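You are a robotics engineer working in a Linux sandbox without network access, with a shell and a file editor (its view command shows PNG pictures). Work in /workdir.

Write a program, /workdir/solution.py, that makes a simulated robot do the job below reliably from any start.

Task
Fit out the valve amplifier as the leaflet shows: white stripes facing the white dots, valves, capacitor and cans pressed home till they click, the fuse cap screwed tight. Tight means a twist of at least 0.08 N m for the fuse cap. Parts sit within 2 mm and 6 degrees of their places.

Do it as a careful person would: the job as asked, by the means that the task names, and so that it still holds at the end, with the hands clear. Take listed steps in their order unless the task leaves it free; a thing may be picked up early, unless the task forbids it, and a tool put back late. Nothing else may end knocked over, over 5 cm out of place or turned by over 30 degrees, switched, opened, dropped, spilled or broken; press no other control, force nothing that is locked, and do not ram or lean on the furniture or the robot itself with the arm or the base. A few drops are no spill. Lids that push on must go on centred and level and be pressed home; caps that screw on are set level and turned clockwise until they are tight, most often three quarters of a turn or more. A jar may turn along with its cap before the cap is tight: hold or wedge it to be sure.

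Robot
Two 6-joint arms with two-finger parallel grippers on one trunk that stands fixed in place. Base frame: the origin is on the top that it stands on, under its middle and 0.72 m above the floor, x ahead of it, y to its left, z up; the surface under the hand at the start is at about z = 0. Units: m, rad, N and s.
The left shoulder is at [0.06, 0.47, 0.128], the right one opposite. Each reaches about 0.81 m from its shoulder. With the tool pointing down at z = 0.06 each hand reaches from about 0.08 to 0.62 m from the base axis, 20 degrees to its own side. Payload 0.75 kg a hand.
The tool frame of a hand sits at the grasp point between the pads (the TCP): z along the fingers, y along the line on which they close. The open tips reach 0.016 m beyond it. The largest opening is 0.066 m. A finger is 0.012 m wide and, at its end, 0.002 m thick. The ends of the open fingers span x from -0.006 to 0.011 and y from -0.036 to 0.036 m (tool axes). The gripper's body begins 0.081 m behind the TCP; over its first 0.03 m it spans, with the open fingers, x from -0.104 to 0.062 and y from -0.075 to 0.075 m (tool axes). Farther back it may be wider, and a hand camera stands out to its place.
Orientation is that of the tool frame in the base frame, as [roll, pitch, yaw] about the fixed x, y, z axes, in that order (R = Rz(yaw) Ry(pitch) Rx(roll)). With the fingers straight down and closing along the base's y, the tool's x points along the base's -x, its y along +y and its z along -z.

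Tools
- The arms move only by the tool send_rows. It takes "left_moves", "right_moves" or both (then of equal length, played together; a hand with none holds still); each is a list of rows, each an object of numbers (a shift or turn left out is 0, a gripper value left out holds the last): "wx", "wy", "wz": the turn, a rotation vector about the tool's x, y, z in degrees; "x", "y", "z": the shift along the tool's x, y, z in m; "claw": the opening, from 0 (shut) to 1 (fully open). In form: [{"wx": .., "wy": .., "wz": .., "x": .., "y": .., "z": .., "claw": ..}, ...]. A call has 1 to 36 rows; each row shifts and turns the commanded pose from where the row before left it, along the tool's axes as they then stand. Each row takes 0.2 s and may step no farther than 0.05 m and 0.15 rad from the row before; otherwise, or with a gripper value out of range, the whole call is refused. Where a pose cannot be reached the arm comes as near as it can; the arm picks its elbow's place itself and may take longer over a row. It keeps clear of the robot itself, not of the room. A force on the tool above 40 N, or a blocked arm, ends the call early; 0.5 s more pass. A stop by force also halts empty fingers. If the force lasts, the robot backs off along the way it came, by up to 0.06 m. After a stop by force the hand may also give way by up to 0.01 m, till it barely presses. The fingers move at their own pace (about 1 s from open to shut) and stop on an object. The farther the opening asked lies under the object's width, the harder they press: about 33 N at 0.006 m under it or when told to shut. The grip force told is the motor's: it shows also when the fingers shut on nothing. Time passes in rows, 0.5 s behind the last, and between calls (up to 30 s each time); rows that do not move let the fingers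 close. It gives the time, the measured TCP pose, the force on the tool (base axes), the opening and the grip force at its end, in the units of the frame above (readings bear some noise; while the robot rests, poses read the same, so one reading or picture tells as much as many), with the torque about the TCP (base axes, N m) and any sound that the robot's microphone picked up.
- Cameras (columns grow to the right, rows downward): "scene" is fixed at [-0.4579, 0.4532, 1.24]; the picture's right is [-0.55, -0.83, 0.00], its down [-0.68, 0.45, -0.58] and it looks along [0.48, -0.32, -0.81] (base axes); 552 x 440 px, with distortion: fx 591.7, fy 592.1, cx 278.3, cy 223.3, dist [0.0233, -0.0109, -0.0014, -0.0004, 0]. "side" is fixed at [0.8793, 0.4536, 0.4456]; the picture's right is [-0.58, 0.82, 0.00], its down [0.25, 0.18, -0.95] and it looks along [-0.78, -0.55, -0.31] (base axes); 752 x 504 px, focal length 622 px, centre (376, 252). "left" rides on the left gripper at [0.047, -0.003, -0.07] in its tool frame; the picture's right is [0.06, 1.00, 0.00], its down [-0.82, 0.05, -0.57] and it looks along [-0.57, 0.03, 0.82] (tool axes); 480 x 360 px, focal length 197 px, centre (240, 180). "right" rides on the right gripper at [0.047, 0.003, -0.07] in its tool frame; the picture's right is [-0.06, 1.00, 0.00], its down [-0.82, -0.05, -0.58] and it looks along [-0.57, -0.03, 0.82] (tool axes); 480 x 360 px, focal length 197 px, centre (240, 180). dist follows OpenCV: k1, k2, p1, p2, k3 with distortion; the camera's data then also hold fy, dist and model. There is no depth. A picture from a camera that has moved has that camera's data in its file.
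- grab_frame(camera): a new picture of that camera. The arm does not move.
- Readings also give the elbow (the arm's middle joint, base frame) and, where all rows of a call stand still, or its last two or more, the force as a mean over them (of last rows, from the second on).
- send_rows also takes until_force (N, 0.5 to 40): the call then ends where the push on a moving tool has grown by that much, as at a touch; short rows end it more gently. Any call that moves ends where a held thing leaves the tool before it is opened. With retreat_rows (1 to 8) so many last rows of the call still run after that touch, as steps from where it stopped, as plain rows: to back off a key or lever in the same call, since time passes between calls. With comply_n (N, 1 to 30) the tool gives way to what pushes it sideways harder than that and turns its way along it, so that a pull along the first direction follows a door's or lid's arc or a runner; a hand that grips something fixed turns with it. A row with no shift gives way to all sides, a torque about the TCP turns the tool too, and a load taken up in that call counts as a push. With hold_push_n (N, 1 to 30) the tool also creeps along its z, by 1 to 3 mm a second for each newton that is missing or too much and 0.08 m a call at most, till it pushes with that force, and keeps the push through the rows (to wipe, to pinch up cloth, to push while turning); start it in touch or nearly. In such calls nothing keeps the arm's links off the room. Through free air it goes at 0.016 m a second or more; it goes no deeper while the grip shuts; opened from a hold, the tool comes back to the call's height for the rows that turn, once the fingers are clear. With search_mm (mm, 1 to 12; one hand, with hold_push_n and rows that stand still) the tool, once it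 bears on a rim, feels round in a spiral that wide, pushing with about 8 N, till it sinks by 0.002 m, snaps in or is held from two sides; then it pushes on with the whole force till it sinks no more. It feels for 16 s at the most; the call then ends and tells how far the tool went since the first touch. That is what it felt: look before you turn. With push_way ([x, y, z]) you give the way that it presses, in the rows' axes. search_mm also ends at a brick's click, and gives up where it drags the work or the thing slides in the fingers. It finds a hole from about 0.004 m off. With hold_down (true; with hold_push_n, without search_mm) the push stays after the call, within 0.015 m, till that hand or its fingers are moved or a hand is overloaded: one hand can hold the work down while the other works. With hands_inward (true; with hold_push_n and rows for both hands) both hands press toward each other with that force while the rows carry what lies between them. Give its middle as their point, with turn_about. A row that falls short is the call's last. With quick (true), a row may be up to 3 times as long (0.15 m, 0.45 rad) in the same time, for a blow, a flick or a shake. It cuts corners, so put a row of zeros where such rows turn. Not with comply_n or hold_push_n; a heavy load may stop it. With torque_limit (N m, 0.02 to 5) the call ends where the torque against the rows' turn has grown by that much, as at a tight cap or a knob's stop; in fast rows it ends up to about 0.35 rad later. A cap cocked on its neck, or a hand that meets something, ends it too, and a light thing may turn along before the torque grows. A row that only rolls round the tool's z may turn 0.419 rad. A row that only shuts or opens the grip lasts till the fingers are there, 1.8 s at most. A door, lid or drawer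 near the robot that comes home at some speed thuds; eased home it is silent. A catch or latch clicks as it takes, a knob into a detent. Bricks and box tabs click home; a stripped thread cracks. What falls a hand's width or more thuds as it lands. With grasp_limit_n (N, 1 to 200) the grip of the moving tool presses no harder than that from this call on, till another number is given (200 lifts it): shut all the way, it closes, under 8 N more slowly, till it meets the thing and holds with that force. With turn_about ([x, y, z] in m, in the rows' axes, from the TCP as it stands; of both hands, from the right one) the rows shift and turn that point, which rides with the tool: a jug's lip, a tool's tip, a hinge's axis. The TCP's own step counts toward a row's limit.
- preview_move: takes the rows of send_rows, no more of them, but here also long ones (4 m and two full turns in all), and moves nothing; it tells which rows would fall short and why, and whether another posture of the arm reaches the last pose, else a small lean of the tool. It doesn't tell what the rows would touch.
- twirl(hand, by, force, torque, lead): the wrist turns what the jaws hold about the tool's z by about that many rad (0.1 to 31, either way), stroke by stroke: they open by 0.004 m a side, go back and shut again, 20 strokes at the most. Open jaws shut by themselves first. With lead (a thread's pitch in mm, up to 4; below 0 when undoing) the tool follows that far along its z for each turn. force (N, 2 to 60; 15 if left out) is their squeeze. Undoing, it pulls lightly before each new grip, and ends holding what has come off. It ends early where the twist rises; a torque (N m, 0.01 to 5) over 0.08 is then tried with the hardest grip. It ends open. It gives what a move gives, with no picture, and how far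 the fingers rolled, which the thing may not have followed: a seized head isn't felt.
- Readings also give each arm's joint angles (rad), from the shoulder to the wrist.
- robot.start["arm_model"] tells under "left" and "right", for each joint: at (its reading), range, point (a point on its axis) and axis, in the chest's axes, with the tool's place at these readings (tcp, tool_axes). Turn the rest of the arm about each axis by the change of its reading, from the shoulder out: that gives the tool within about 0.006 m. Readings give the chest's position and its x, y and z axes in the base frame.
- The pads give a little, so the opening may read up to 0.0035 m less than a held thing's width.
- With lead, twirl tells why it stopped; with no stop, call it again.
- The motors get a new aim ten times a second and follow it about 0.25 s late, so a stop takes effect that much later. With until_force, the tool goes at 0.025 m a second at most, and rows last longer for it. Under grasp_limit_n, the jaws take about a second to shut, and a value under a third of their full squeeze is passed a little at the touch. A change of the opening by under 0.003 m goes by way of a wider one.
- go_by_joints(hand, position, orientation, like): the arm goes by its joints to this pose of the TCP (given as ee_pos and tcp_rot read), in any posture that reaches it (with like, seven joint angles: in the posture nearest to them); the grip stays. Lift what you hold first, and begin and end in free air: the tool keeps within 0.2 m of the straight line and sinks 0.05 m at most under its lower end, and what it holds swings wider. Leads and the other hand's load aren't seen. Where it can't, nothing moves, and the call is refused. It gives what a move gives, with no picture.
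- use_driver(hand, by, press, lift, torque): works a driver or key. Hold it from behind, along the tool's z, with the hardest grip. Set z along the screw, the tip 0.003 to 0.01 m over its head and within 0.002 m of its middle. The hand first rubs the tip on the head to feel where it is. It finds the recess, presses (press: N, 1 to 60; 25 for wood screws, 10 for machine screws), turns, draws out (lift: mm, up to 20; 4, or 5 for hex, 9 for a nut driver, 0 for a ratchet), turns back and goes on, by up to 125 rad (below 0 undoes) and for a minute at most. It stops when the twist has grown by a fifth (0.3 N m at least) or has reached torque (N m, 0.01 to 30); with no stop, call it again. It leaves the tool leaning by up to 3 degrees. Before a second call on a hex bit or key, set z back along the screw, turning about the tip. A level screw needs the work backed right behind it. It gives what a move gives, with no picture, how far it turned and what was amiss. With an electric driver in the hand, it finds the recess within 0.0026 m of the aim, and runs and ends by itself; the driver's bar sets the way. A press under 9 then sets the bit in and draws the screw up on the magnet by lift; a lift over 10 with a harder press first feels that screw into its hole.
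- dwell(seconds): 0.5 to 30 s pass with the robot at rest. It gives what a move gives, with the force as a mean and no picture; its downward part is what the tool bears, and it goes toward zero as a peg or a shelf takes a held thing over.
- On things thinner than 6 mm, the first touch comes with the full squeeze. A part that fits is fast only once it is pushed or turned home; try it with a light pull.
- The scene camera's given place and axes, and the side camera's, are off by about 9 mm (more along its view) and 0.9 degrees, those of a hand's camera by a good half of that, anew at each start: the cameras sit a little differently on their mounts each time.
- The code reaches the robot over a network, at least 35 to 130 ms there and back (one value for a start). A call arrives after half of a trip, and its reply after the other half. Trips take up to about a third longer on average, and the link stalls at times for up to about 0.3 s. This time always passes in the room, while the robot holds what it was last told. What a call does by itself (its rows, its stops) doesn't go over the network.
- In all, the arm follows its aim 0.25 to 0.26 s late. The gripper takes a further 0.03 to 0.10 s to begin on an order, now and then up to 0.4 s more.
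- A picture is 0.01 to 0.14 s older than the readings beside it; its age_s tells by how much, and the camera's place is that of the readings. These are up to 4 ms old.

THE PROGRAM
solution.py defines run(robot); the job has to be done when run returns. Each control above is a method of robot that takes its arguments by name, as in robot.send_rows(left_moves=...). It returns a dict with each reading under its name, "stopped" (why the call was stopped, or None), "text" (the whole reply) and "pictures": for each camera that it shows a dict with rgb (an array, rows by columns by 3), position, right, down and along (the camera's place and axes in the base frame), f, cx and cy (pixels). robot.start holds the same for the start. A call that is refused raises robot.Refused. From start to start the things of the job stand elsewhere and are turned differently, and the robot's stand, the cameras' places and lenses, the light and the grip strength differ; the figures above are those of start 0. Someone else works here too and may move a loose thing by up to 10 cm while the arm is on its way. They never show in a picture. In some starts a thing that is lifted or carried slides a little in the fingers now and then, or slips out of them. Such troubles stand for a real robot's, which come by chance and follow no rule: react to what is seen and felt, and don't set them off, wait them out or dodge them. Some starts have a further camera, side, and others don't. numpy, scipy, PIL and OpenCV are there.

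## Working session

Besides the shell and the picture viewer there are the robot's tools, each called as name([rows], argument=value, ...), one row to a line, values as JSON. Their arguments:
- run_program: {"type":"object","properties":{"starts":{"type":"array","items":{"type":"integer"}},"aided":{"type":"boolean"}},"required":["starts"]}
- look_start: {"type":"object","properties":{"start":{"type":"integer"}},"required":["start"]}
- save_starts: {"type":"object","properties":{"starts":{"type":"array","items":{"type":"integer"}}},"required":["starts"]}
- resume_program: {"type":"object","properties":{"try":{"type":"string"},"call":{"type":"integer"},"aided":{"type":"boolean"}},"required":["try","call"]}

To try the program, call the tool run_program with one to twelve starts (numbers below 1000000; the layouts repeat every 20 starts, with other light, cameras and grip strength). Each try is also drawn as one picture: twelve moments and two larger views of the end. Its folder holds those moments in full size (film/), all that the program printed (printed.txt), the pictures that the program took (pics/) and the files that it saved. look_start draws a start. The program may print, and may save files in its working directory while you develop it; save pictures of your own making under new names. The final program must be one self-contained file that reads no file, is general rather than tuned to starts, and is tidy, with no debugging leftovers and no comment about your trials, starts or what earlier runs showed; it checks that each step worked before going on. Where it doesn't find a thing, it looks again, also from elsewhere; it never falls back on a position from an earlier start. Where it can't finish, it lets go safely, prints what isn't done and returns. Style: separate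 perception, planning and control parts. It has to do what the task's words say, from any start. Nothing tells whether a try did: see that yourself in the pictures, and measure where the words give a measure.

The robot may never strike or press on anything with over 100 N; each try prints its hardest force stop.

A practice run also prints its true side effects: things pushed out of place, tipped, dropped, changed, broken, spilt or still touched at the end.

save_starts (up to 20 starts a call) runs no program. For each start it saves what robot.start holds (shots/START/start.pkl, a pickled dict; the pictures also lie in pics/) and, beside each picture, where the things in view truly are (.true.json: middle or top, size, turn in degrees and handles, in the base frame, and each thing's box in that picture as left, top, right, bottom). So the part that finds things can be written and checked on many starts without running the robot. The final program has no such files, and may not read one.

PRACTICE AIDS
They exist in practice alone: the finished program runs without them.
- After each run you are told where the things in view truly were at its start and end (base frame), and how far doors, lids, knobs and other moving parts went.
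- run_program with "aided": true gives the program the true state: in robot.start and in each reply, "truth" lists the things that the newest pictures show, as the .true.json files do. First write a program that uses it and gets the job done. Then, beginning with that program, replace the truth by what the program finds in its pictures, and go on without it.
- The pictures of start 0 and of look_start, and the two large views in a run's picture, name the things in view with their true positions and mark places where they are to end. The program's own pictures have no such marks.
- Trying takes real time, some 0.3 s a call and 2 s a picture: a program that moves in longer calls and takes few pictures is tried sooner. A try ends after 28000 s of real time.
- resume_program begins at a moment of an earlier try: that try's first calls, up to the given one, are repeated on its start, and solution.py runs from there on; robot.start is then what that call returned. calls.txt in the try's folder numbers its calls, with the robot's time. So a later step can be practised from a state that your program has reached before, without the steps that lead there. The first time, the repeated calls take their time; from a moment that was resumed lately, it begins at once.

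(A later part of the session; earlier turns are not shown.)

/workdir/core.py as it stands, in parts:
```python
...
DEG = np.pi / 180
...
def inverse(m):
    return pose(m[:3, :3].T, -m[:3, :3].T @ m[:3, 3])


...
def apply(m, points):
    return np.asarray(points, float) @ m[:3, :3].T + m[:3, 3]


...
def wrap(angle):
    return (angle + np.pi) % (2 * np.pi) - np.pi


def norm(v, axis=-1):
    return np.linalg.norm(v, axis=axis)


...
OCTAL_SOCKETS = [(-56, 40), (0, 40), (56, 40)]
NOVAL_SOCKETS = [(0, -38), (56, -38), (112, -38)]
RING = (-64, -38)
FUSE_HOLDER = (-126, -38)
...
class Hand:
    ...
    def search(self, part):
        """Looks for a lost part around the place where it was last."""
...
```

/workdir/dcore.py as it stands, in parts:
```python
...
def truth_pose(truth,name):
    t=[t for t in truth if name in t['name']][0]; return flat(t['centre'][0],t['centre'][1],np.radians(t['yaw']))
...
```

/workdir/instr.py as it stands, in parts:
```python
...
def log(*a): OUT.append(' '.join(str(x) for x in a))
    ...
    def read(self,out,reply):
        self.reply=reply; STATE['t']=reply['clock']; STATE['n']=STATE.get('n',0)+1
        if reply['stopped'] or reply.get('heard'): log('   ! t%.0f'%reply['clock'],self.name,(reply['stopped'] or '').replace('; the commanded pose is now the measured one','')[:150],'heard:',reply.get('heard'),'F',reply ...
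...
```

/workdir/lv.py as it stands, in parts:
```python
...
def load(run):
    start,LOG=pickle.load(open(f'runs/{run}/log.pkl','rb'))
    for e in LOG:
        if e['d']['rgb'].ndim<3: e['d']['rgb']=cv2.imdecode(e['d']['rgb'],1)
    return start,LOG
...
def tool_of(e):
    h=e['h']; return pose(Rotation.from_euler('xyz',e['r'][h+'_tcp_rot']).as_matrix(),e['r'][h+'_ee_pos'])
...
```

```bash
cd /workdir && sed -n '123,160p;290,335p' runs/016_start8/log.txt | cut -c1-200
```

```text
== t227 right let_go output valve
== t236 left pick capacitor
  [30] t238 large board 0.76/476 mm [-0.9 -4.2 -3.9] deg [-0.7  0.4  0. ]
      capacitor stands 0.65/139 mm [-0.1  0.  -0. ] deg [-0.  0. -0.]
  [31] t242 large board 0.74/398 mm [-4.   2.9 -0.2] deg [0.  0.3 0.7]
      capacitor stands 0.70/141 mm [-0.   0.1 -0. ] deg [-0.  0.  0.]
== t249 left carry capacitor
        T smoothing capacitor [0.174, 0.079, 0.167] yaw -99.0 tilt 2 (230 mm)
  [32] t252 chassis 0.69/686 mm [ 4.5 -8.5  1.5] deg [-0.1 -0.5 -0.2]
      capacitor held 0.76/94 mm [-0.2  0.9 -0.2] deg [ 0.4  0.1 -0. ]
== t252 left insert capacitor
        T smoothing capacitor [0.161, 0.075, 0.108] yaw -100.0 tilt 0 (61 mm)
  [33] t258 chassis 0.65/463 mm [-2.   5.3 -0.5] deg [ 0.  -0.1  0.7]
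      capacitor held 0.75/94 mm [-0.3 -2.5  0.7] deg [-2.2  0.3 -0. ]
      foot >seek t265 mm [-0.9 -0.2 15.8] deg [ 0.   0.1 -0. ]
      foot seek> t283 mm [17.8 -3.3  8.2] deg [ 0.6 -1.4 -0.8]
        T smoothing capacitor [0.157, 0.06, 0.097] yaw -98.0 tilt 1 (19 mm)
  [34] t283 chassis 0.62/528 mm [-1.9  2.5 -1.1] deg [0.2 0.3 0.1]
      capacitor held 0.73/92 mm [-0.5 -0.7  3. ] deg [-1.   1.1  0. ]
TROUBLE t283 the capacitor doesn't go in
== t283 left recover None
== t289 left carry capacitor
        T smoothing capacitor [0.168, 0.075, 0.139] yaw -96.0 tilt 1 (46 mm)
  [35] t290 chassis 0.70/592 mm [ 1.6 -3.9  1. ] deg [ 0.1 -0.1 -0.4]
      capacitor held 0.70/93 mm [-0.2 -0.   0.1] deg [-0.   0.2  0. ]
== t290 left insert capacitor
        T smoothing capacitor [0.164, 0.076, 0.108] yaw -97.0 tilt 1 (31 mm)
  [36] t295 chassis 0.64/480 mm [-1.4  2.8 -0.1] deg [0.1 0.1 0.4]
      capacitor held 0.74/92 mm [ 0.2 -0.1  0.1] deg [-0.1 -0.2 -0. ]
      foot >seek t300 mm [-0.2 -0.8 15.9] deg [-0.2  0.   0. ]
   ! t305 left stopped in row 8 (left hand): it sank and bears again, or is held from two sides heard: snap F [0.1, -1.5, 2.3] Tz -0.01 w 33.9 p [0.1628, 0.0791, 0.104]
      foot seek> t305 mm [-0.5  2.  -0.2] deg [ 0.5  0.1 -0. ]
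        T smoothing capacitor [0.166, 0.077, 0.085] yaw -97.0 tilt 0 (23 mm)
  [37] t305 chassis 0.62/462 mm [-1.   2.4 -0.1] deg [0.2 0.1 0.3]
      capacitor held 0.71/80 mm [-0.  -0.2  0.2] deg [-0.6 -0.  -0. ]
      foot end t305 mm [ 0.2 -0.   0.1] deg [-0.3 -0.  -0.3]
== t305 left let_go capacitor
== t310 left pick fuse
== t599 right let_go preamp valve
== t605 right pick can
  [73] t608 small board 0.86/547 mm [4.8 1.5 2.2] deg [-0.4  0.   0.2]
      can stands 0.80/90 mm [ 0. -0.  0.] deg [-0. -0.  0.]
  [74] t612 small board 0.81/458 mm [2.  1.5 0.3] deg [ 0.2 -0.1 -0.2]
      can stands 0.78/89 mm [0. 0. 0.] deg [-0. -0. -0.]
== t618 right carry left can
        T screening can [0.165, 0.01, 0.173] yaw -100.0 tilt 1 (345 mm)
  [75] t622 chassis 0.73/701 mm [-3.3 -9.3 -2.6] deg [-0.7  0.4  0.4]
      can held 0.84/71 mm [ 0.1 -0.2  0.2] deg [-0.2 -0.1 -0. ]
== t622 right insert left can
        T screening can [0.156, 0.014, 0.15] yaw -99.0 tilt 1 (25 mm)
  [76] t628 chassis 0.69/670 mm [ 1.3 -0.1 -0. ] deg [-0.2 -0.1 -0.1]
      can held 0.82/71 mm [ 0.  -0.  -0.1] deg [-0. -0. -0.]
        T screening can [0.155, 0.015, 0.111] yaw -99.0 tilt 0 (39 mm)
  [77] t631 chassis 0.65/557 mm [1.1 1.  0.4] deg [ 0.1  0.1 -0.2]
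      can held 0.83/71 mm [ 0.1 -0.1  0.1] deg [-0.1 -0.1 -0. ]
      foot >seek t636 mm [ 1.3 -0.4 15. ] deg [-0.  -0.3  0.1]
   ! t647 right stopped in row 8 (right hand): it sank and bears again, or is held from two sides heard: None F [0.2, -3.1, -0.7] Tz -0.02 w 30.4 p [0.1532, 0.0195, 0.1121]
      foot seek> t647 mm [-2.3  1.   1.6] deg [0.7 0.1 0.2]
        T screening can [0.156, 0.016, 0.097] yaw -100.0 tilt 1 (14 mm)
  [78] t647 chassis 0.56/464 mm [ 0.4  0.9 -0.1] deg [0.2 0.1 0. ]
      can held 0.81/68 mm [ 0.5 -0.4  7.5] deg [-0.6 -0.8 -0. ]
TROUBLE t647 the left can doesn't go in
== t647 right recover None
== t654 right carry left can
        T screening can [0.156, 0.013, 0.161] yaw -101.0 tilt 1 (64 mm)
  [79] t655 chassis 0.68/667 mm [-2.  -1.9 -0.3] deg [-0.2 -0.1  0.3]
      can held 0.84/68 mm [ 0.1 -0.1  0.2] deg [ 0.1 -0.1 -0. ]
== t655 right insert left can
        T screening can [0.156, 0.014, 0.154] yaw -101.0 tilt 0 (7 mm)
  [80] t658 chassis 0.68/655 mm [ 0.3 -0.   0.4] deg [-0.1  0.  -0.1]
      can held 0.84/68 mm [0. 0. 0.] deg [ 0.  0. -0.]
        T screening can [0.156, 0.013, 0.111] yaw -100.0 tilt 0 (43 mm)
  [81] t665 chassis 0.62/509 mm [ 1.4  1.4 -0.1] deg [ 0.2  0.  -0.2]
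      can held 0.85/68 mm [-0.  -0.1  0. ] deg [-0.1  0.   0. ]
      foot >seek t669 mm [-0.3  0.2 16.5] deg [-0.2  0.1  0.1]
   ! t672 right stopped in row 8 (right hand): it sank and bears again, or is held from two sides heard: snap F [0.1, -1.8, -1.8] Tz -0.01 w 30.4 p [0.1527, 0.0168, 0.1012]
      foot seek> t672 mm [ 0.5  0.3 -1.4] deg [-0.1 -0.   0.1]
        T screening can [0.155, 0.014, 0.088] yaw -100.0 tilt 0 (23 mm)
  [82] t672 chassis 0.60/375 mm [0.5 0.8 0. ] deg [0.2 0.2 0.1]
      can held 0.81/68 mm [-0.   0.2  1.3] deg [ 0.2 -0.  -0. ]
      foot end t672 mm [-0.2 -0.1  0.1] deg [-0.1 -0.2  0. ]
== t672 right let_go can
== t677 right pick can
  [83] t682 small board 0.85/338 mm [-5.6  1.8  0.3] deg [ 0.2 -0.1  0.1]
```

run_program(starts=[1013,2014,3015,4016,5017,6018], aided=true)

```text
start 1013: the program ran to its end; ended at 713 s after 399 calls; force stops 0; side effects: none; picture: runs/017_start1013/film.png
truly, at the start (base frame, m): amplifier chassis middle [0.19, 0.007, 0.058], turned -84.0 degrees; ceramic fuse middle [0.175, 0.25, 0.025], turned -90.0 degrees; rectifier valve middle [0.311, 0.33, 0.059], turned -50.0 degrees; output valve middle [0.311, 0.25, 0.056], turned -145.0 degrees; output valve middle [0.243, 0.33, 0.056], turned -65.0 degrees; smoothing capacitor middle [0.243, 0.25, 0.038], turned -90.0 degrees; fuse cap middle [0.175, 0.331, 0.022], turned -90.0 degrees; preamp valve middle [0.196, -0.239, 0.037], turned -96.0 degrees; preamp valve middle [0.261, -0.245, 0.037], turned -96.0 degrees; preamp valve middle [0.327, -0.252, 0.037], turned -96.0 degrees; screening can middle [0.189, -0.307, 0.041], turned -96.0 degrees; screening can middle [0.255, -0.313, 0.041], turned -96.0 degrees; screening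 can middle [0.32, -0.32, 0.041], turned -96.0 degrees; large valve board middle [0.243, 0.29, 0.012], turned -90.0 degrees; small valve board middle [0.258, -0.279, 0.009], turned -96.0 degrees; amplifier leaflet middle [0.501, -0.46, 0.133], turned -86.0 degrees
truly, at the end (base frame, m): amplifier chassis middle [0.19, 0.007, 0.058], turned -84.0 degrees; ceramic fuse middle [0.139, 0.128, 0.072], turned -109.0 degrees; rectifier valve middle [0.224, 0.067, 0.106], turned -84.0 degrees; output valve middle [0.23, 0.011, 0.103], turned -84.0 degrees; output valve middle [0.236, -0.045, 0.103], turned -84.0 degrees; smoothing capacitor middle [0.146, 0.066, 0.085], turned -85.0 degrees; fuse cap middle [0.139, 0.128, 0.08], turned -80.0 degrees; preamp valve middle [0.152, 0.003, 0.086], turned -84.0 degrees; preamp valve middle [0.158, -0.053, 0.086], turned -84.0 degrees; preamp valve middle [0.164, -0.109, 0.086], turned -83.0 degrees; screening can middle [0.152, 0.003, 0.088], turned -76.0 degrees; screening can middle [0.158, -0.053, 0.088], turned -84.0 degrees; screening can middle [0.164, -0.109, 0.088], turned -84.0 degrees; large valve board middle [0.241, 0.293, 0.012], turned -90.0 degrees; small valve board middle [0.258, -0.279, 0.009], turned -96.0 degrees; amplifier leaflet middle [0.501, -0.46, 0.133], turned -86.0 degrees
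The amplifier is fitted out.

start 2014: the program ran to its end; ended at 942 s after 526 calls; force stops 0; side effects: none; picture: runs/017_start2014/film.png
truly, at the start (base frame, m): amplifier chassis middle [0.234, -0.012, 0.058], turned -87.0 degrees; ceramic fuse middle [0.176, 0.25, 0.025], turned -97.0 degrees; rectifier valve middle [0.32, 0.313, 0.059], turned -57.0 degrees; output valve middle [0.311, 0.234, 0.056], turned -152.0 degrees; output valve middle [0.253, 0.321, 0.056], turned -72.0 degrees; smoothing capacitor middle [0.243, 0.242, 0.038], turned -97.0 degrees; fuse cap middle [0.185, 0.329, 0.022], turned -97.0 degrees; preamp valve middle [0.199, -0.237, 0.037], turned -90.0 degrees; preamp valve middle [0.265, -0.237, 0.037], turned -90.0 degrees; preamp valve middle [0.331, -0.237, 0.037], turned -90.0 degrees; screening can middle [0.199, -0.305, 0.041], turned -90.0 degrees; screening can middle [0.265, -0.305, 0.041], turned -90.0 degrees; screening can middle [0.331, -0.305, 0.041], turned -90.0 degrees; small valve board middle [0.265, -0.271, 0.009], turned -90.0 degrees; large valve board middle [0.248, 0.282, 0.012], turned -97.0 degrees; amplifier leaflet middle [0.501, -0.425, 0.133], turned -87.0 degrees
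truly, at the end (base frame, m): amplifier chassis middle [0.234, -0.012, 0.058], turned -87.0 degrees; ceramic fuse middle [0.191, 0.112, 0.072], turned -114.0 degrees; rectifier valve middle [0.272, 0.046, 0.106], turned -88.0 degrees; output valve middle [0.274, -0.01, 0.103], turned -87.0 degrees; output valve middle [0.277, -0.066, 0.103], turned -87.0 degrees; smoothing capacitor middle [0.193, 0.05, 0.085], turned -87.0 degrees; fuse cap middle [0.19, 0.112, 0.08], turned -83.0 degrees; preamp valve middle [0.197, -0.014, 0.086], turned -87.0 degrees; preamp valve middle [0.199, -0.07, 0.086], turned -87.0 degrees; preamp valve middle [0.202, -0.126, 0.086], turned -87.0 degrees; screening can middle [0.197, -0.014, 0.088], turned -81.0 degrees; screening can middle [0.199, -0.07, 0.088], turned -87.0 degrees; screening can middle [0.202, -0.126, 0.088], turned -86.0 degrees; large valve board middle [0.246, 0.283, 0.012], turned -97.0 degrees; small valve board middle [0.264, -0.273, 0.009], turned -89.0 degrees; amplifier leaflet middle [0.501, -0.425, 0.133], turned -87.0 degrees
Setback: the middle output valve doesn't go in.
Setback: the left preamp valve doesn't go in.
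Setback: the left can doesn't go in.
Setback: the left can doesn't go in.
The amplifier is fitted out.

start 3015: the program ran to its end; ended at 914 s after 527 calls; force stops 0; side effects: none; picture: runs/017_start3015/film.png
truly, at the start (base frame, m): amplifier chassis middle [0.227, -0.082, 0.058], turned -89.0 degrees; ceramic fuse middle [0.187, 0.15, 0.025], turned -90.0 degrees; rectifier valve middle [0.323, 0.229, 0.059], turned -50.0 degrees; output valve middle [0.323, 0.149, 0.056], turned -145.0 degrees; output valve middle [0.255, 0.229, 0.056], turned -65.0 degrees; smoothing capacitor middle [0.255, 0.149, 0.038], turned -90.0 degrees; fuse cap middle [0.187, 0.23, 0.022], turned -90.0 degrees; preamp valve middle [0.212, -0.331, 0.037], turned -109.0 degrees; preamp valve middle [0.275, -0.352, 0.037], turned -109.0 degrees; preamp valve middle [0.337, -0.373, 0.037], turned -109.0 degrees; screening can middle [0.191, -0.396, 0.041], turned -109.0 degrees; screening can middle [0.253, -0.417, 0.041], turned -109.0 degrees; screening can middle [0.316, -0.438, 0.041], turned -109.0 degrees; large valve board middle [0.255, 0.189, 0.012], turned -90.0 degrees; small valve board middle [0.264, -0.384, 0.009], turned -109.0 degrees; amplifier leaflet middle [0.53, -0.445, 0.133], turned -92.0 degrees
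truly, at the end (base frame, m): amplifier chassis middle [0.227, -0.082, 0.058], turned -89.0 degrees; ceramic fuse middle [0.187, 0.044, 0.072], turned -89.0 degrees; rectifier valve middle [0.266, -0.025, 0.106], turned -89.0 degrees; output valve middle [0.267, -0.081, 0.103], turned -89.0 degrees; output valve middle [0.268, -0.137, 0.103], turned -89.0 degrees; smoothing capacitor middle [0.188, -0.018, 0.085], turned -89.0 degrees; fuse cap middle [0.187, 0.044, 0.08], turned -86.0 degrees; preamp valve middle [0.189, -0.082, 0.086], turned -89.0 degrees; preamp valve middle [0.19, -0.138, 0.086], turned -89.0 degrees; preamp valve middle [0.19, -0.194, 0.086], turned -89.0 degrees; screening can middle [0.189, -0.082, 0.088], turned -89.0 degrees; screening can middle [0.19, -0.138, 0.088], turned -88.0 degrees; screening can middle [0.19, -0.194, 0.088], turned -89.0 degrees; small valve board middle [0.258, -0.388, 0.009], turned -107.0 degrees; large valve board middle [0.256, 0.189, 0.012], turned -90.0 degrees; amplifier leaflet middle [0.53, -0.445, 0.133], turned -92.0 degrees
Setback: the left preamp valve doesn't go in.
Setback: the middle can didn't click home cleanly.
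The amplifier is fitted out.

start 4016: the program ran to its end; ended at 743 s after 404 calls; force stops 0; side effects: none; picture: runs/017_start4016/film.png
truly, at the start (base frame, m): amplifier chassis middle [0.219, 0.008, 0.058], turned -99.0 degrees; ceramic fuse middle [0.193, 0.25, 0.025], turned -87.0 degrees; rectifier valve middle [0.324, 0.338, 0.059], turned -47.0 degrees; output valve middle [0.329, 0.258, 0.056], turned -142.0 degrees; output valve middle [0.256, 0.334, 0.056], turned -62.0 degrees; smoothing capacitor middle [0.261, 0.254, 0.038], turned -87.0 degrees; fuse cap middle [0.188, 0.329, 0.022], turned -87.0 degrees; preamp valve middle [0.207, -0.243, 0.037], turned -101.0 degrees; preamp valve middle [0.271, -0.256, 0.037], turned -101.0 degrees; preamp valve middle [0.336, -0.269, 0.037], turned -101.0 degrees; screening can middle [0.193, -0.31, 0.041], turned -101.0 degrees; screening can middle [0.258, -0.323, 0.041], turned -101.0 degrees; screening can middle [0.323, -0.336, 0.041], turned -101.0 degrees; large valve board middle [0.258, 0.294, 0.012], turned -87.0 degrees; small valve board middle [0.265, -0.29, 0.009], turned -101.0 degrees; amplifier leaflet middle [0.499, -0.389, 0.133], turned -90.0 degrees
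truly, at the end (base frame, m): amplifier chassis middle [0.219, 0.008, 0.058], turned -99.0 degrees; ceramic fuse middle [0.202, 0.138, 0.072], turned -121.0 degrees; rectifier valve middle [0.268, 0.056, 0.106], turned -99.0 degrees; output valve middle [0.259, 0.001, 0.103], turned -99.0 degrees; output valve middle [0.249, -0.054, 0.103], turned -100.0 degrees; smoothing capacitor middle [0.194, 0.076, 0.086], turned -102.0 degrees; fuse cap middle [0.202, 0.138, 0.08], turned -97.0 degrees; preamp valve middle [0.182, 0.014, 0.086], turned -99.0 degrees; preamp valve middle [0.173, -0.042, 0.086], turned -99.0 degrees; preamp valve middle [0.163, -0.097, 0.086], turned -99.0 degrees; screening can middle [0.182, 0.014, 0.088], turned -99.0 degrees; screening can middle [0.173, -0.042, 0.088], turned -99.0 degrees; screening can middle [0.163, -0.097, 0.088], turned -99.0 degrees; small valve board middle [0.263, -0.292, 0.009], turned -100.0 degrees; large valve board middle [0.258, 0.294, 0.012], turned -87.0 degrees; amplifier leaflet middle [0.499, -0.389, 0.133], turned -90.0 degrees
Setback: the capacitor isn't where it was.
The amplifier is fitted out.

start 5017: the program ran to its end; ended at 748 s after 414 calls; force stops 0; side effects: none; picture: runs/017_start5017/film.png
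truly, at the start (base frame, m): amplifier chassis middle [0.17, 0.004, 0.058], turned -80.0 degrees; ceramic fuse middle [0.192, 0.24, 0.025], turned -90.0 degrees; rectifier valve middle [0.328, 0.32, 0.059], turned -50.0 degrees; output valve middle [0.328, 0.24, 0.056], turned -145.0 degrees; output valve middle [0.26, 0.32, 0.056], turned -65.0 degrees; smoothing capacitor middle [0.26, 0.24, 0.038], turned -90.0 degrees; fuse cap middle [0.192, 0.32, 0.022], turned -90.0 degrees; preamp valve middle [0.202, -0.241, 0.037], turned -88.0 degrees; preamp valve middle [0.267, -0.238, 0.037], turned -88.0 degrees; preamp valve middle [0.333, -0.236, 0.037], turned -88.0 degrees; screening can middle [0.204, -0.309, 0.041], turned -88.0 degrees; screening can middle [0.27, -0.306, 0.041], turned -88.0 degrees; screening can middle [0.336, -0.304, 0.041], turned -88.0 degrees; large valve board middle [0.26, 0.28, 0.012], turned -90.0 degrees; small valve board middle [0.269, -0.272, 0.009], turned -88.0 degrees; amplifier leaflet middle [0.499, -0.424, 0.133], turned -89.0 degrees
truly, at the end (base frame, m): amplifier chassis middle [0.17, 0.004, 0.058], turned -80.0 degrees; ceramic fuse middle [0.112, 0.122, 0.072], turned -80.0 degrees; rectifier valve middle [0.2, 0.066, 0.106], turned -80.0 degrees; output valve middle [0.21, 0.011, 0.103], turned -80.0 degrees; output valve middle [0.219, -0.044, 0.103], turned -80.0 degrees; smoothing capacitor middle [0.122, 0.061, 0.085], turned -81.0 degrees; fuse cap middle [0.112, 0.122, 0.08], turned -78.0 degrees; preamp valve middle [0.133, -0.002, 0.086], turned -80.0 degrees; preamp valve middle [0.142, -0.057, 0.086], turned -80.0 degrees; preamp valve middle [0.152, -0.113, 0.086], turned -80.0 degrees; screening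 can middle [0.133, -0.002, 0.088], turned -81.0 degrees; screening can middle [0.142, -0.057, 0.088], turned -80.0 degrees; screening can middle [0.152, -0.113, 0.088], turned -79.0 degrees; large valve board middle [0.259, 0.281, 0.012], turned -90.0 degrees; small valve board middle [0.267, -0.274, 0.009], turned -87.0 degrees; amplifier leaflet middle [0.499, -0.424, 0.133], turned -89.0 degrees
The amplifier is fitted out.

start 6018: the program ran to its end; ended at 833 s after 466 calls; force stops 0; side effects: none; picture: runs/017_start6018/film.png
truly, at the start (base frame, m): amplifier chassis middle [0.242, 0.005, 0.058], turned -98.0 degrees; ceramic fuse middle [0.192, 0.24, 0.025], turned -90.0 degrees; rectifier valve middle [0.328, 0.32, 0.059], turned -50.0 degrees; output valve middle [0.328, 0.24, 0.056], turned -145.0 degrees; output valve middle [0.26, 0.32, 0.056], turned -65.0 degrees; smoothing capacitor middle [0.26, 0.24, 0.038], turned -90.0 degrees; fuse cap middle [0.192, 0.32, 0.022], turned -90.0 degrees; preamp valve middle [0.194, -0.236, 0.037], turned -90.0 degrees; preamp valve middle [0.26, -0.236, 0.037], turned -90.0 degrees; preamp valve middle [0.326, -0.236, 0.037], turned -90.0 degrees; screening can middle [0.194, -0.304, 0.041], turned -90.0 degrees; screening can middle [0.26, -0.304, 0.041], turned -90.0 degrees; screening can middle [0.326, -0.304, 0.041], turned -90.0 degrees; large valve board middle [0.26, 0.28, 0.012], turned -90.0 degrees; small valve board middle [0.26, -0.27, 0.009], turned -90.0 degrees; amplifier leaflet middle [0.509, -0.394, 0.133], turned -96.0 degrees
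truly, at the end (base frame, m): amplifier chassis middle [0.242, 0.005, 0.058], turned -98.0 degrees; ceramic fuse middle [0.222, 0.135, 0.072], turned -99.0 degrees; rectifier valve middle [0.289, 0.055, 0.106], turned -98.0 degrees; output valve middle [0.281, -0.001, 0.103], turned -98.0 degrees; output valve middle [0.274, -0.056, 0.103], turned -98.0 degrees; smoothing capacitor middle [0.213, 0.074, 0.085], turned -99.0 degrees; fuse cap middle [0.222, 0.135, 0.08], turned -97.0 degrees; preamp valve middle [0.196, -0.045, 0.086], turned -101.0 degrees; preamp valve middle [0.188, -0.1, 0.086], turned -98.0 degrees; screening can middle [0.204, 0.01, 0.088], turned -98.0 degrees; screening can middle [0.196, -0.045, 0.088], turned -97.0 degrees; screening can middle [0.188, -0.1, 0.088], turned -98.0 degrees; small valve board middle [0.26, -0.271, 0.009], turned -90.0 degrees; large valve board middle [0.26, 0.281, 0.012], turned -91.0 degrees; amplifier leaflet middle [0.509, -0.394, 0.133], turned -96.0 degrees
Setback: the middle can didn't click home cleanly.
The amplifier is fitted out.
```

```bash
cd /workdir && python3 sm.py 017_start1013 017_start2014 017_start3015 017_start4016 017_start5017 017_start6018 | cut -c1-170; grep "T preamp" runs/017_start6018/log.txt | tail -12
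```

```text
##### 017_start1013
== t175 left carry waiting output valve
      stripe -6.3 (0.39)
== t294 left insert fuse
  [38] t298 chassis 0.50/493 mm [-0.1 -3.   0.2] deg [-0.4  0.1 -0.2]
  [39] t308 chassis 0.51/211 mm [ 0.3 -4.1 -0.6] deg [-1.  -0.1 -0.2]
      fuse held 0.53/8 mm [-0.  0. -0.] deg [-0.2 -0.   0. ]
##### 017_start2014
== t96 left insert rectifier
      rectifier held 0.79/78 mm [ 0.1 -3.9  0.4] deg [-3.7 -0.1  0. ]
== t179 right insert middle output valve
      output valve held 0.84/60 mm [ 0.3 -3.7  0.5] deg [-3.5 -0.3  0. ]
TROUBLE t203 the middle output valve doesn't go in
== t214 right insert middle output valve
      output valve held 0.86/61 mm [ 0.5 -3.6  0.4] deg [-3.3 -0.4 -0. ]
== t273 right pick output valve
      output valve stands 0.59/70 mm [-0.3  3.   0. ] deg [-0.  0. -0.]
== t547 right insert left preamp valve
TROUBLE t578 the left preamp valve doesn't go in
== t711 right insert left can
   ! t745 right stopped in row 8 (right hand): it sank and bears again, or is held from two sides heard: None F [-1.3, -2.1, 1.9] Tz 0.01 w 30.6 p [0.1934, 0.0016, 0.1149
      can held 0.75/69 mm [ 1.1 -3.4  6.7] deg [-1.6 -1.7 -0. ]
TROUBLE t745 the left can doesn't go in
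== t753 right insert left can
   ! t784 right stopped in row 8 (right hand): it sank and bears again, or is held from two sides heard: None F [-0.1, -0.9, 1.8] Tz 0.03 w 30.6 p [0.1941, 0.0018, 0.1093
      can held 0.81/66 mm [ 0.1 -1.7  5.7] deg [-1.2 -0.3  0. ]
TROUBLE t784 the left can doesn't go in
== t908 right insert right can
      can held 0.73/71 mm [ 0.6 -2.4  3.8] deg [-2.3 -0.6 -0. ]
##### 017_start3015
== t119 right pick rectifier
      rectifier stands 0.62/72 mm [1.1 3.3 0. ] deg [-0.  0.  0.]
      rectifier stands 0.64/72 mm [-0.6 -2.4  0. ] deg [-0. -0.  0.]
== t213 right pick output valve
      output valve stands 0.58/76 mm [-0.8  2.1  0. ] deg [-0.  0.  0.]
== t229 right carry middle output valve
      output valve held 0.78/60 mm [ 0.9 -3.9  0.7] deg [-2.1 -0.6 -0. ]
== t290 right pick output valve
      output valve stands 0.63/71 mm [0.3 2.8 0. ] deg [-0. -0.  0.]
== t424 left carry fuse cap
      fuse cap held 0.77/30 mm [-0.4  0.9 -3.1] deg [-1.7  0.  -0. ]
== t571 right insert left preamp valve
        T preamp valve [0.192, -0.071, 0.093] yaw -90.0 tilt 8 (10 mm)
TROUBLE t601 the left preamp valve doesn't go in
== t640 right carry middle preamp valve
        T small valve board [0.26, -0.387, 0.009] yaw -107.0 tilt 0 (5 mm)
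== t761 right insert middle can
   ! t788 right stopped in row 8 (right hand): it sank and bears again, or is held from two sides heard: pop, snap F [0.3, -0.9, 1.3] Tz 0.0 w 30.1 p [0.1864, -0.1248, 0.
TROUBLE t788 the middle can didn't click home cleanly
== t788 right recover None
   ! t793 right  heard: pop F [0.7, -0.3, -3.3] Tz -0.01 w 30.1 p [0.1867, -0.1241, 0.1759]
== t812 right refasten preamp valve
   ! t827 right  heard: snap F [1.3, 2.2, 7.3] Tz -0.04 w 19.6 p [0.1854, -0.1235, 0.101]
##### 017_start4016
== t249 left pick capacitor
        T smoothing capacitor [0.288, 0.307, 0.038] yaw -87.0 tilt 0 (59 mm)
      capacitor stands 0.07/139 mm [ 1.5  0.3 -0. ] deg [-0.  0. -0.]
TROUBLE t251 the capacitor isn't where it was
== t256 left search capacitor
      capacitor stands 0.27/135 mm [-0.  -0.3 -0. ] deg [ 0. -0.  0.]
      capacitor stands 0.37/139 mm [ 1.7 -0.8 -0. ] deg [ 0. -0. -0.]
      capacitor stands 0.54/119 mm [ 0.8 -4.9 -0. ] deg [ 0.  0. -0.]
      capacitor stands 0.00/0 mm [ 0. -0. -0.] deg [ 0. -0. -0.]
      capacitor stands 0.46/49 mm [ 2.6 -7.1  0. ] deg [0. 0. 0.]
      capacitor stands 0.43/144 mm [ 0.9  1.3 -0. ] deg [0. 0. 0.]
      capacitor stands 0.24/15 mm [1.6 1.2 0. ] deg [-0.  0.  0.]
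      capacitor stands 0.27/136 mm [ 1.1 -1.7 -0. ] deg [ 0. -0.  0.]
      capacitor stands 0.40/73 mm [1.3 0.7 0. ] deg [0. 0. 0.]
      capacitor stands 0.82/143 mm [-6.6  2.6  0. ] deg [-0.  0. -0.]
      capacitor stands 0.43/97 mm [ 0.1  0.1 -0. ] deg [ 0. -0.  0.]
      capacitor stands 0.31/32 mm [-0.4  0.5  0. ] deg [-0.  0.  0.]
      capacitor stands 0.36/25 mm [ 3.6 13.9  0. ] deg [-0. -0.  0.]
      capacitor stands 0.40/109 mm [ 0.2  0.5 -0. ] deg [-0. -0. -0.]
      capacitor stands 0.51/36 mm [12.4  4.   0. ] deg [-0.  0.  0.]
      capacitor stands 0.82/143 mm [ 10.8 -19.9  -0. ] deg [0. 0. 0.]
      capacitor stands 0.61/32 mm [3.3 2.5 0. ] deg [-0.  0.  0.]
      capacitor stands 0.38/139 mm [-3.1  6.4  0. ] deg [-0. -0.  0.]
== t284 left insert capacitor
   ! t298 left stopped in row 8 (left hand): it sank and bears again, or is held from two sides heard: None F [0.3, -0.9, 1.6] Tz 0.03 w 34.0 p [0.1923, 0.065, 0.1088]
        T smoothing capacitor [0.195, 0.076, 0.086] yaw -102.0 tilt 6 (17 mm)
      capacitor held 0.81/95 mm [-0.8 -4.4  0.6] deg [-6.2  1.2 -0. ]
   ! t302 left  heard: snap F [-3.5, 8.6, 21.2] Tz -0.01 w 33.8 p [0.1922, 0.0649, 0.1083]
== t321 left insert fuse
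   ! t347 left stopped in row 8 (left hand): it sank and bears again, or is held from two sides heard: None F [0.6, -2.2, 3.7] Tz 0.01 w 4.9 p [0.2011, 0.1273, 0.0947]
== t561 right pick preamp valve
      preamp valve stands 0.57/56 mm [ 0.7 -4.  -0. ] deg [ 0.  0. -0.]
      preamp valve stands 0.64/56 mm [-0.6  3.9  0. ] deg [-0. -0. -0.]
== t620 right insert left can
  [76] t633 chassis 0.51/625 mm [-0.4 -0.4  0. ] deg [-0.   0.   0.1]
  [77] t646 chassis 0.51/543 mm [-0.2 -0.2  0.2] deg [0.1 0.1 0.1]
== t672 right insert middle can
  [83] t691 chassis 0.51/389 mm [-0.4 -0.6 -0.1] deg [-0.1  0.1 -0. ]
##### 017_start5017
== t296 left insert fuse
   ! t319 left stopped in row 8 (left hand): it sank and bears again, or is held from two sides heard: None F [-0.2, -1.3, 4.4] Tz -0.03 w 5.0 p [0.1216, 0.1295, 0.0904]
== t714 right insert right can
      can held 0.79/73 mm [ 1.1 -1.4  3.4] deg [-1.3 -1.5 -0. ]
##### 017_start6018
== t661 right insert middle can
   ! t688 right stopped in row 8 (right hand): it sank and bears again, or is held from two sides heard: pop, snap F [1.2, 4.0, 1.9] Tz -0.02 w 29.8 p [0.1957, -0.0367, 0
TROUBLE t688 the middle can didn't click home cleanly
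== t688 right recover None
   ! t695 right  heard: pop F [0.2, 1.0, -2.9] Tz 0.0 w 29.8 p [0.1961, -0.0359, 0.1733]
== t715 right refasten preamp valve
   ! t735 right  heard: snap F [-3.2, -7.8, 16.0] Tz -0.04 w 19.8 p [0.1937, -0.0358, 0.1012]
        T preamp valve [0.199, 0.005, 0.138] yaw -98.0 tilt 1 (261 mm)
        T preamp valve [0.205, 0.012, 0.104] yaw -98.0 tilt 1 (35 mm)
        T preamp valve [0.204, 0.011, 0.086] yaw -98.0 tilt 0 (18 mm)
        T preamp valve [0.197, -0.048, 0.16] yaw -98.0 tilt 3 (233 mm)
        T preamp valve [0.198, -0.043, 0.102] yaw -98.0 tilt 1 (58 mm)
        T preamp valve [0.196, -0.045, 0.086] yaw -98.0 tilt 0 (16 mm)
        T preamp valve [0.189, -0.102, 0.167] yaw -97.0 tilt 2 (232 mm)
        T preamp valve [0.192, -0.1, 0.103] yaw -98.0 tilt 1 (64 mm)
        T preamp valve [0.188, -0.1, 0.086] yaw -98.0 tilt 0 (17 mm)
        T preamp valve [0.197, -0.045, 0.086] yaw -101.0 tilt 0 (1 mm)
```

```bash
cd /workdir && for r in 2014; do awk '/== t547/,/== t6[0-9][0-9] right let_go/' runs/017_start$r/log.txt | cut -c1-150 | head -40;  awk '/== t711/,/let_go can/' runs/017_start$r/log.txt | cut -c1-150| grep -v "^ *can held"; done
```

```text
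== t547 right insert left preamp valve
        T preamp valve [0.197, -0.012, 0.101] yaw -87.0 tilt 0 (37 mm)
  [67] t553 chassis 0.66/640 mm [ 1.5 -1.8 -0. ] deg [0.  0.2 0.1]
      preamp valve held 0.93/21 mm [-0.  -0.3  0.3] deg [-0.1  0.   0. ]
      foot >seek t560 mm [ 1.2  0.3 13.2] deg [ 0.  -0.  -0.1]
      foot seek> t578 mm [-7.5 -0.1  7.6] deg [ 0.5  3.4 -0.2]
        T preamp valve [0.196, -0.008, 0.092] yaw -87.0 tilt 3 (10 mm)
  [68] t578 chassis 0.63/602 mm [ 0.3 -0.2  0.7] deg [ 0.1 -0.   0. ]
      preamp valve held 0.90/21 mm [-0.  -0.4  0. ] deg [-0.4  0.   0. ]
TROUBLE t578 the left preamp valve doesn't go in
== t578 right recover None
== t585 right carry left preamp valve
        T preamp valve [0.197, -0.013, 0.169] yaw -87.0 tilt 1 (77 mm)
  [69] t586 chassis 0.74/680 mm [-3.4  3.3 -0.4] deg [-0.1 -0.  -0.3]
      preamp valve held 0.87/21 mm [-0.1 -0.1  0.1] deg [-0.1  0.   0. ]
== t586 right insert left preamp valve
        T preamp valve [0.198, -0.011, 0.102] yaw -87.0 tilt 1 (67 mm)
  [70] t592 chassis 0.66/641 mm [ 3.  -3.1 -0.3] deg [0.  0.  0.3]
      preamp valve held 0.89/21 mm [ 0.  -0.1  0.2] deg [-0.   0.1  0. ]
      foot >seek t598 mm [-0.1  0.4 14. ] deg [0.1 0.5 0. ]
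   ! t608 right stopped in row 8 (right hand): it sank and bears again, or is held from two sides heard: snap F [1.1, 1.4, -0.4] Tz -0.04 w 19.6 p [0.
      foot seek> t608 mm [-0.4 -1.   1.3] deg [0.7 3.5 0.6]
        T preamp valve [0.196, -0.015, 0.086] yaw -87.0 tilt 2 (17 mm)
  [71] t608 chassis 0.64/591 mm [ 0.6 -0.5  1.2] deg [0.1 0.1 0.1]
      preamp valve held 0.88/24 mm [-0.1 -0.5  0.1] deg [-1.  -0.3 -0. ]
      foot end t608 mm [-1.3 -0.9  0.3] deg [-0.3  3.1  0.5]
== t608 right let_go preamp valve
== t711 right insert left can
        T screening can [0.197, -0.013, 0.155] yaw -87.0 tilt 0 (22 mm)
  [85] t716 chassis 0.68/688 mm [ 0.9 -0.9 -0.6] deg [-0.1  0.  -0. ]
        T screening can [0.197, -0.012, 0.11] yaw -87.0 tilt 0 (45 mm)
  [86] t721 chassis 0.63/662 mm [ 2.4 -2.2 -0.2] deg [-0.  -0.1  0.2]
      foot >seek t729 mm [ 0.9  0.4 13.8] deg [ 0.  -0.1  0.1]
   ! t745 right stopped in row 8 (right hand): it sank and bears again, or is held from two sides heard: None F [-1.3, -2.1, 1.9] Tz 0.01 w 30.6 p [0.
      foot seek> t745 mm [-3.1  3.6  3.3] deg [0.6 1.9 0.6]
        T screening can [0.198, -0.012, 0.097] yaw -86.0 tilt 1 (13 mm)
  [87] t745 chassis 0.59/601 mm [ 0.6 -0.6  0.6] deg [0.1 0.1 0.2]
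TROUBLE t745 the left can doesn't go in
== t745 right recover None
== t752 right carry left can
        T screening can [0.196, -0.016, 0.168] yaw -86.0 tilt 0 (71 mm)
  [88] t753 chassis 0.70/698 mm [-3.1  3.1  0.5] deg [ 0.  -0.  -0.3]
== t753 right insert left can
        T screening can [0.197, -0.015, 0.156] yaw -86.0 tilt 1 (12 mm)
  [89] t758 chassis 0.68/689 mm [ 0.4 -1.  -0.4] deg [-0.1  0.   0. ]
        T screening can [0.197, -0.012, 0.111] yaw -86.0 tilt 0 (45 mm)
  [90] t764 chassis 0.65/634 mm [ 2.1 -1.5 -0.1] deg [ 0.1 -0.   0.2]
      foot >seek t768 mm [-0.4  0.6 13.8] deg [-0.2  0.1 -0.1]
   ! t784 right stopped in row 8 (right hand): it sank and bears again, or is held from two sides heard: None F [-0.1, -0.9, 1.8] Tz 0.03 w 30.6 p [0.
      foot seek> t784 mm [-1.9  1.7  3.6] deg [0.1 0.4 0.5]
        T screening can [0.198, -0.012, 0.098] yaw -83.0 tilt 1 (13 mm)
  [91] t784 chassis 0.60/551 mm [ 0.9 -0.7  0.1] deg [ 0.1 -0.   0.2]
TROUBLE t784 the left can doesn't go in
== t784 right recover None
== t790 right carry waiting can
        T screening can [0.198, -0.305, 0.174] yaw -86.0 tilt 3 (303 mm)
  [92] t793 small board 0.89/235 mm [-0.8  8.3  1.7] deg [ 0.5 -0.3 -0.6]
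== t793 right insert waiting can
        T screening can [0.206, -0.306, 0.054] yaw -87.0 tilt 0 (120 mm)
  [93] t798 small board 0.86/269 mm [ 1.1 -8.8 -1.3] deg [-0.6  0.1  0.8]
      foot >press t802 mm [ 0.2 -0.9  5.7] deg [-0.1 -0.1  0.3]
      foot press> t806 mm [-1.9  0.4  0.3] deg [0.2 0.5 0.4]
        T screening can [0.2, -0.306, 0.041] yaw -86.0 tilt 0 (14 mm)
  [94] t806 small board 0.84/274 mm [-0.3 -1.3  0.3] deg [-0.1  0.   0. ]
      foot end t806 mm [-1.5  1.4 -0. ] deg [-0.   0.1  0.4]
== t806 right let_go can
```

```bash
cd /workdir && python3 - <<'E'
import glob,re
import numpy as np
for f in sorted(glob.glob('runs/01[67]_*/log.txt')):
    L=open(f).read().split('\n'); head=None; print(f)
    row=[]
    for l in L:
        if l.startswith('==') and 'insert' in l: head=l.split(' ',2)[2].replace('insert ','')
        m=re.search(r'foot (\S+) t(\d+) mm \[(.*?)\]',l)
        if m and m[1]=='>seek': t0=int(m[2]); a=np.array(m[3].split(),float)
        if m and m[1]=='seek>':
            b=np.array(m[3].split(),float); dt=int(m[2])-t0
            if dt>7: print('   %-30s %2ds'%(head,dt),a,b)
E
```

```text
runs/016_start8/log.txt
   left capacitor                 18s [-0.9 -0.2 15.8] [17.8 -3.3  8.2]
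   right left can                 11s [ 1.3 -0.4 15. ] [-2.3  1.   1.6]
runs/017_start1013/log.txt
   left rectifier                  8s [-1.   0.5 13.6] [ 2.6 -0.9  0.2]
runs/017_start2014/log.txt
   right middle output valve      15s [-2.2  0.9 16.2] [ 1.1 10.8 11.4]
   right left preamp valve        18s [ 1.2  0.3 13.2] [-7.5 -0.1  7.6]
   right left preamp valve        10s [-0.1  0.4 14. ] [-0.4 -1.   1.3]
   right left can                 16s [ 0.9  0.4 13.8] [-3.1  3.6  3.3]
   right left can                 16s [-0.4  0.6 13.8] [-1.9  1.7  3.6]
runs/017_start3015/log.txt
   right rectifier                 8s [ 0.7 -0.8 14.7] [ 1.2  0.9 -0.3]
   right left preamp valve        18s [ 0.4  0.  11.1] [-12.8   1.9   7.1]
   right middle can               11s [-0.3 -0.5 15.4] [-0.   0.3 -1.2]
runs/017_start4016/log.txt
   left middle output valve        9s [ 1.1  0.4 15.8] [1.  1.8 0.6]
   right right output valve        8s [-0.8 -0.1 16.8] [-1.9  0.9 -1.2]
   left fuse                      10s [ 3.6  1.1 19.1] [-1.4 -0.6 -0.9]
   right left can                  8s [ 0.6  0.7 15.4] [-1.3  0.1 -0.6]
runs/017_start5017/log.txt
   left fuse                      10s [ 2.8 -0.4 19. ] [ 0.9 -2.  -1.4]
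   right left preamp valve         8s [-0.2 -0.3 13.9] [-0.6 -0.4  0.4]
runs/017_start6018/log.txt
   right right output valve        8s [-0.6  0.1 13.7] [-1.5 -1.  -1.3]
   right left can                  8s [-1.2  0.5 17.5] [-0.1 -0.5 -0.9]
   right middle can               12s [ 0.7  0.8 12.9] [-0.5 -0.5 -2.5]
```

```bash
cd /workdir && cat > dr.py <<'E'
import glob,sys
from lv import *
X=[];Y=[]
for f in sorted(glob.glob('runs/01[67]_*/log.pkl')):
    start,LOG=pickle.load(open(f,'rb'))
    prev=None; tl=[]
    for k,e in enumerate(LOG):
        if 'track' not in e: prev=None; continue
        if prev is not None and prev['h']==e['h'] and prev['F']==e['F'] and e['tag'] in('insert','pick'):
            a,b=tool_of(prev),tool_of(e); D=b[:3,3]-a[:3,3]
            if D[2]<-0.03 and norm(D[:2])<0.02 and e['tag']==prev['tag'] or (prev['tag']=='carry' and D[2]<-0.03 and norm(D[:2])<0.02):
                Fa,Fb=prev['track'],e['track']
                pt=apply(inverse(Fb),apply(b,(0,0,0.05)))
                obs=apply(Fb,pt)-apply(Fa,pt)
                z=Fa[:3,2]; w=np.cross((0,0,1),z)   # rotation taking true up to seen up
                pred=-np.cross(w,D)
                X.append(pred[:2]*1e3);Y.append(obs[:2]*1e3); tl.append((e['h'][0],np.round(pred[:2]*1e3,1),np.round(obs[:2]*1e3,1)))
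        prev=e
    print(f,' '.join('%s%s%s'%t for t in tl[::4]))
X=np.array(X);Y=np.array(Y)
print(len(X),'rms obs',Y.std(0),np.sqrt((Y**2).mean(0)),'rms resid',np.sqrt(((Y-X)**2).mean(0)),'gain',(X*Y).sum()/(X*X).sum(), 'mean resid',(Y-X).mean(0))
E
python3 dr.py
cat > chk.py <<'E'
# final truth of aided runs: offsets of all parts from their seats
import sys,glob
from lv import *
S={'rectifier':[(*OCTAL_SOCKETS[0],106)],'output':[(*a,103) for a in OCTAL_SOCKETS[1:]],'capacitor':[(*RING,85)],'ceramic':[(*FUSE_HOLDER,72)],'fuse cap':[(*FUSE_HOLDER,80)],'preamp':[(*a,86) for a in NOVAL_SOCKETS],'screening':[(*a,88) for a in NOVAL_SOCKETS]}
for pat in sys.argv[1:]:
  for f in sorted(glob.glob(f'runs/{pat}*/log.pkl')):
    start,LOG=pickle.load(open(f,'rb')); last={}
    for e in LOG:
        T=e['truth'] or []; c=[t for t in T if 'chassis' in t['name']]
        if not c: continue
        C=truth_pose(T,'chassis')
        for t in T:
            for n,seats in S.items():
                if n in t['name']:
                    p=apply(inverse(C),t['centre'])*1e3
                    for i,s in enumerate(seats):
                        if norm(p-s)<8: last[n,i]=(p-s,t['tilt'],wrap((t['yaw']-c[0]['yaw'])*DEG)/DEG)
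    print(f.split('/')[1],len(last),'; '.join('%s%d %s tilt %d yaw %d'%(n,i,np.round(d),t,y) for (n,i),(d,t,y) in last.items() if abs(d).max()>1.4 or t>1 or (abs(y)>2 and n in('rectifier','output','preamp'))))
E
python3 chk.py 016 017
```

```text
runs/016_start8/log.pkl l[7.3 2.5][5.6 1.3] l[1.8 0.8][2.3 0.6] r[ 1.1 -1.8][ 1.4 -3. ] r[ 0.7 -1.3][ 1.7 -1.6] r[-0.5 -1.6][-0.6 -1.9]
runs/017_start1013/log.pkl l[-2.  -0.2][-2.3 -0.7] l[-4.8  0.1][-4.6  0.7] r[1.8 2.2][1.9 2. ] r[2.4 1.6][2.2 1.2] r[2.2 1.5][2.6 0.8]
runs/017_start2014/log.pkl l[-3.1 -3. ][-3.9 -3. ] l[-1.9 -2.3][-1.2 -1.9] l[-0.6 -0.9][-0.6 -0.9] r[-3.2 -1.9][-3.8 -1.9] r[-2.8 -1.6][-3.2 -1.2] r[-2.9 -1.6][-3.3 -1.6] r[-4.3 -0.6][-4.6  0.2]
runs/017_start3015/log.pkl l[-0.3 -2.7][ 2.  -0.6] l[-1.3 -2. ][ 1.2 -0.7] l[ 0.4 -1. ][ 1.5 -0.5] l[-0.1 -0.7][ 0.6 -0.3] r[-4.5 -0.1][-4.9  1.3] r[-2.6 -0.1][-2.2 -0. ] r[-8.5  2.7][-7.7  3.2] r[-2.7 -2. ][-3.2 -2.2]
runs/017_start4016/log.pkl l[-3.3  5.1][-3.3  6. ] l[-1.8  1.8][-2.1  1.8] r[0.4 1.2][0.3 1.2] r[0.1 1.3][0.2 0.9] r[0.5 1.1][0.1 0.8]
runs/017_start5017/log.pkl l[-3.9 -6.9][-1.  -5.1] l[-0.3 -2.5][-0.6 -2.7] l[-1.8 -2.4][-1.1 -1.6] r[-3.4 -1. ][-4.  -0.4] r[-2.1 -0.6][-2.4 -0.6] r[-1.9 -0.4][-2.8 -0.2]
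runs/017_start6018/log.pkl l[  6.4 -10.5][ 6.7 -8.6] l[ 3.3 -3.7][ 4.  -3.2] r[-2.4 -0.3][-2.   0.7] r[-3.8  0.7][-6.   0.5] r[-3.4  0.8][-5.   0.4] r[-2.8 -0.6][-2.5 -1. ]
157 rms obs [2.72921309 2.10859256] [3.00081701 2.17142785] rms resid [0.8409464  0.66837536] gain 0.9903948029185105 mean resid [-0.02540602  0.10982886]
016_start8 12 
017_start1013 12 capacitor0 [1. 0. 0.] tilt 2 yaw 0
017_start2014 12 ceramic0 [-0.  2.  0.] tilt 0 yaw -27; screening2 [-1.  1.  0.] tilt 2 yaw 0
017_start3015 12 
017_start4016 12 capacitor0 [1. 3. 1.] tilt 5 yaw -2
017_start5017 12 
017_start6018 12 preamp1 [-0. -1.  0.] tilt 0 yaw -2
```

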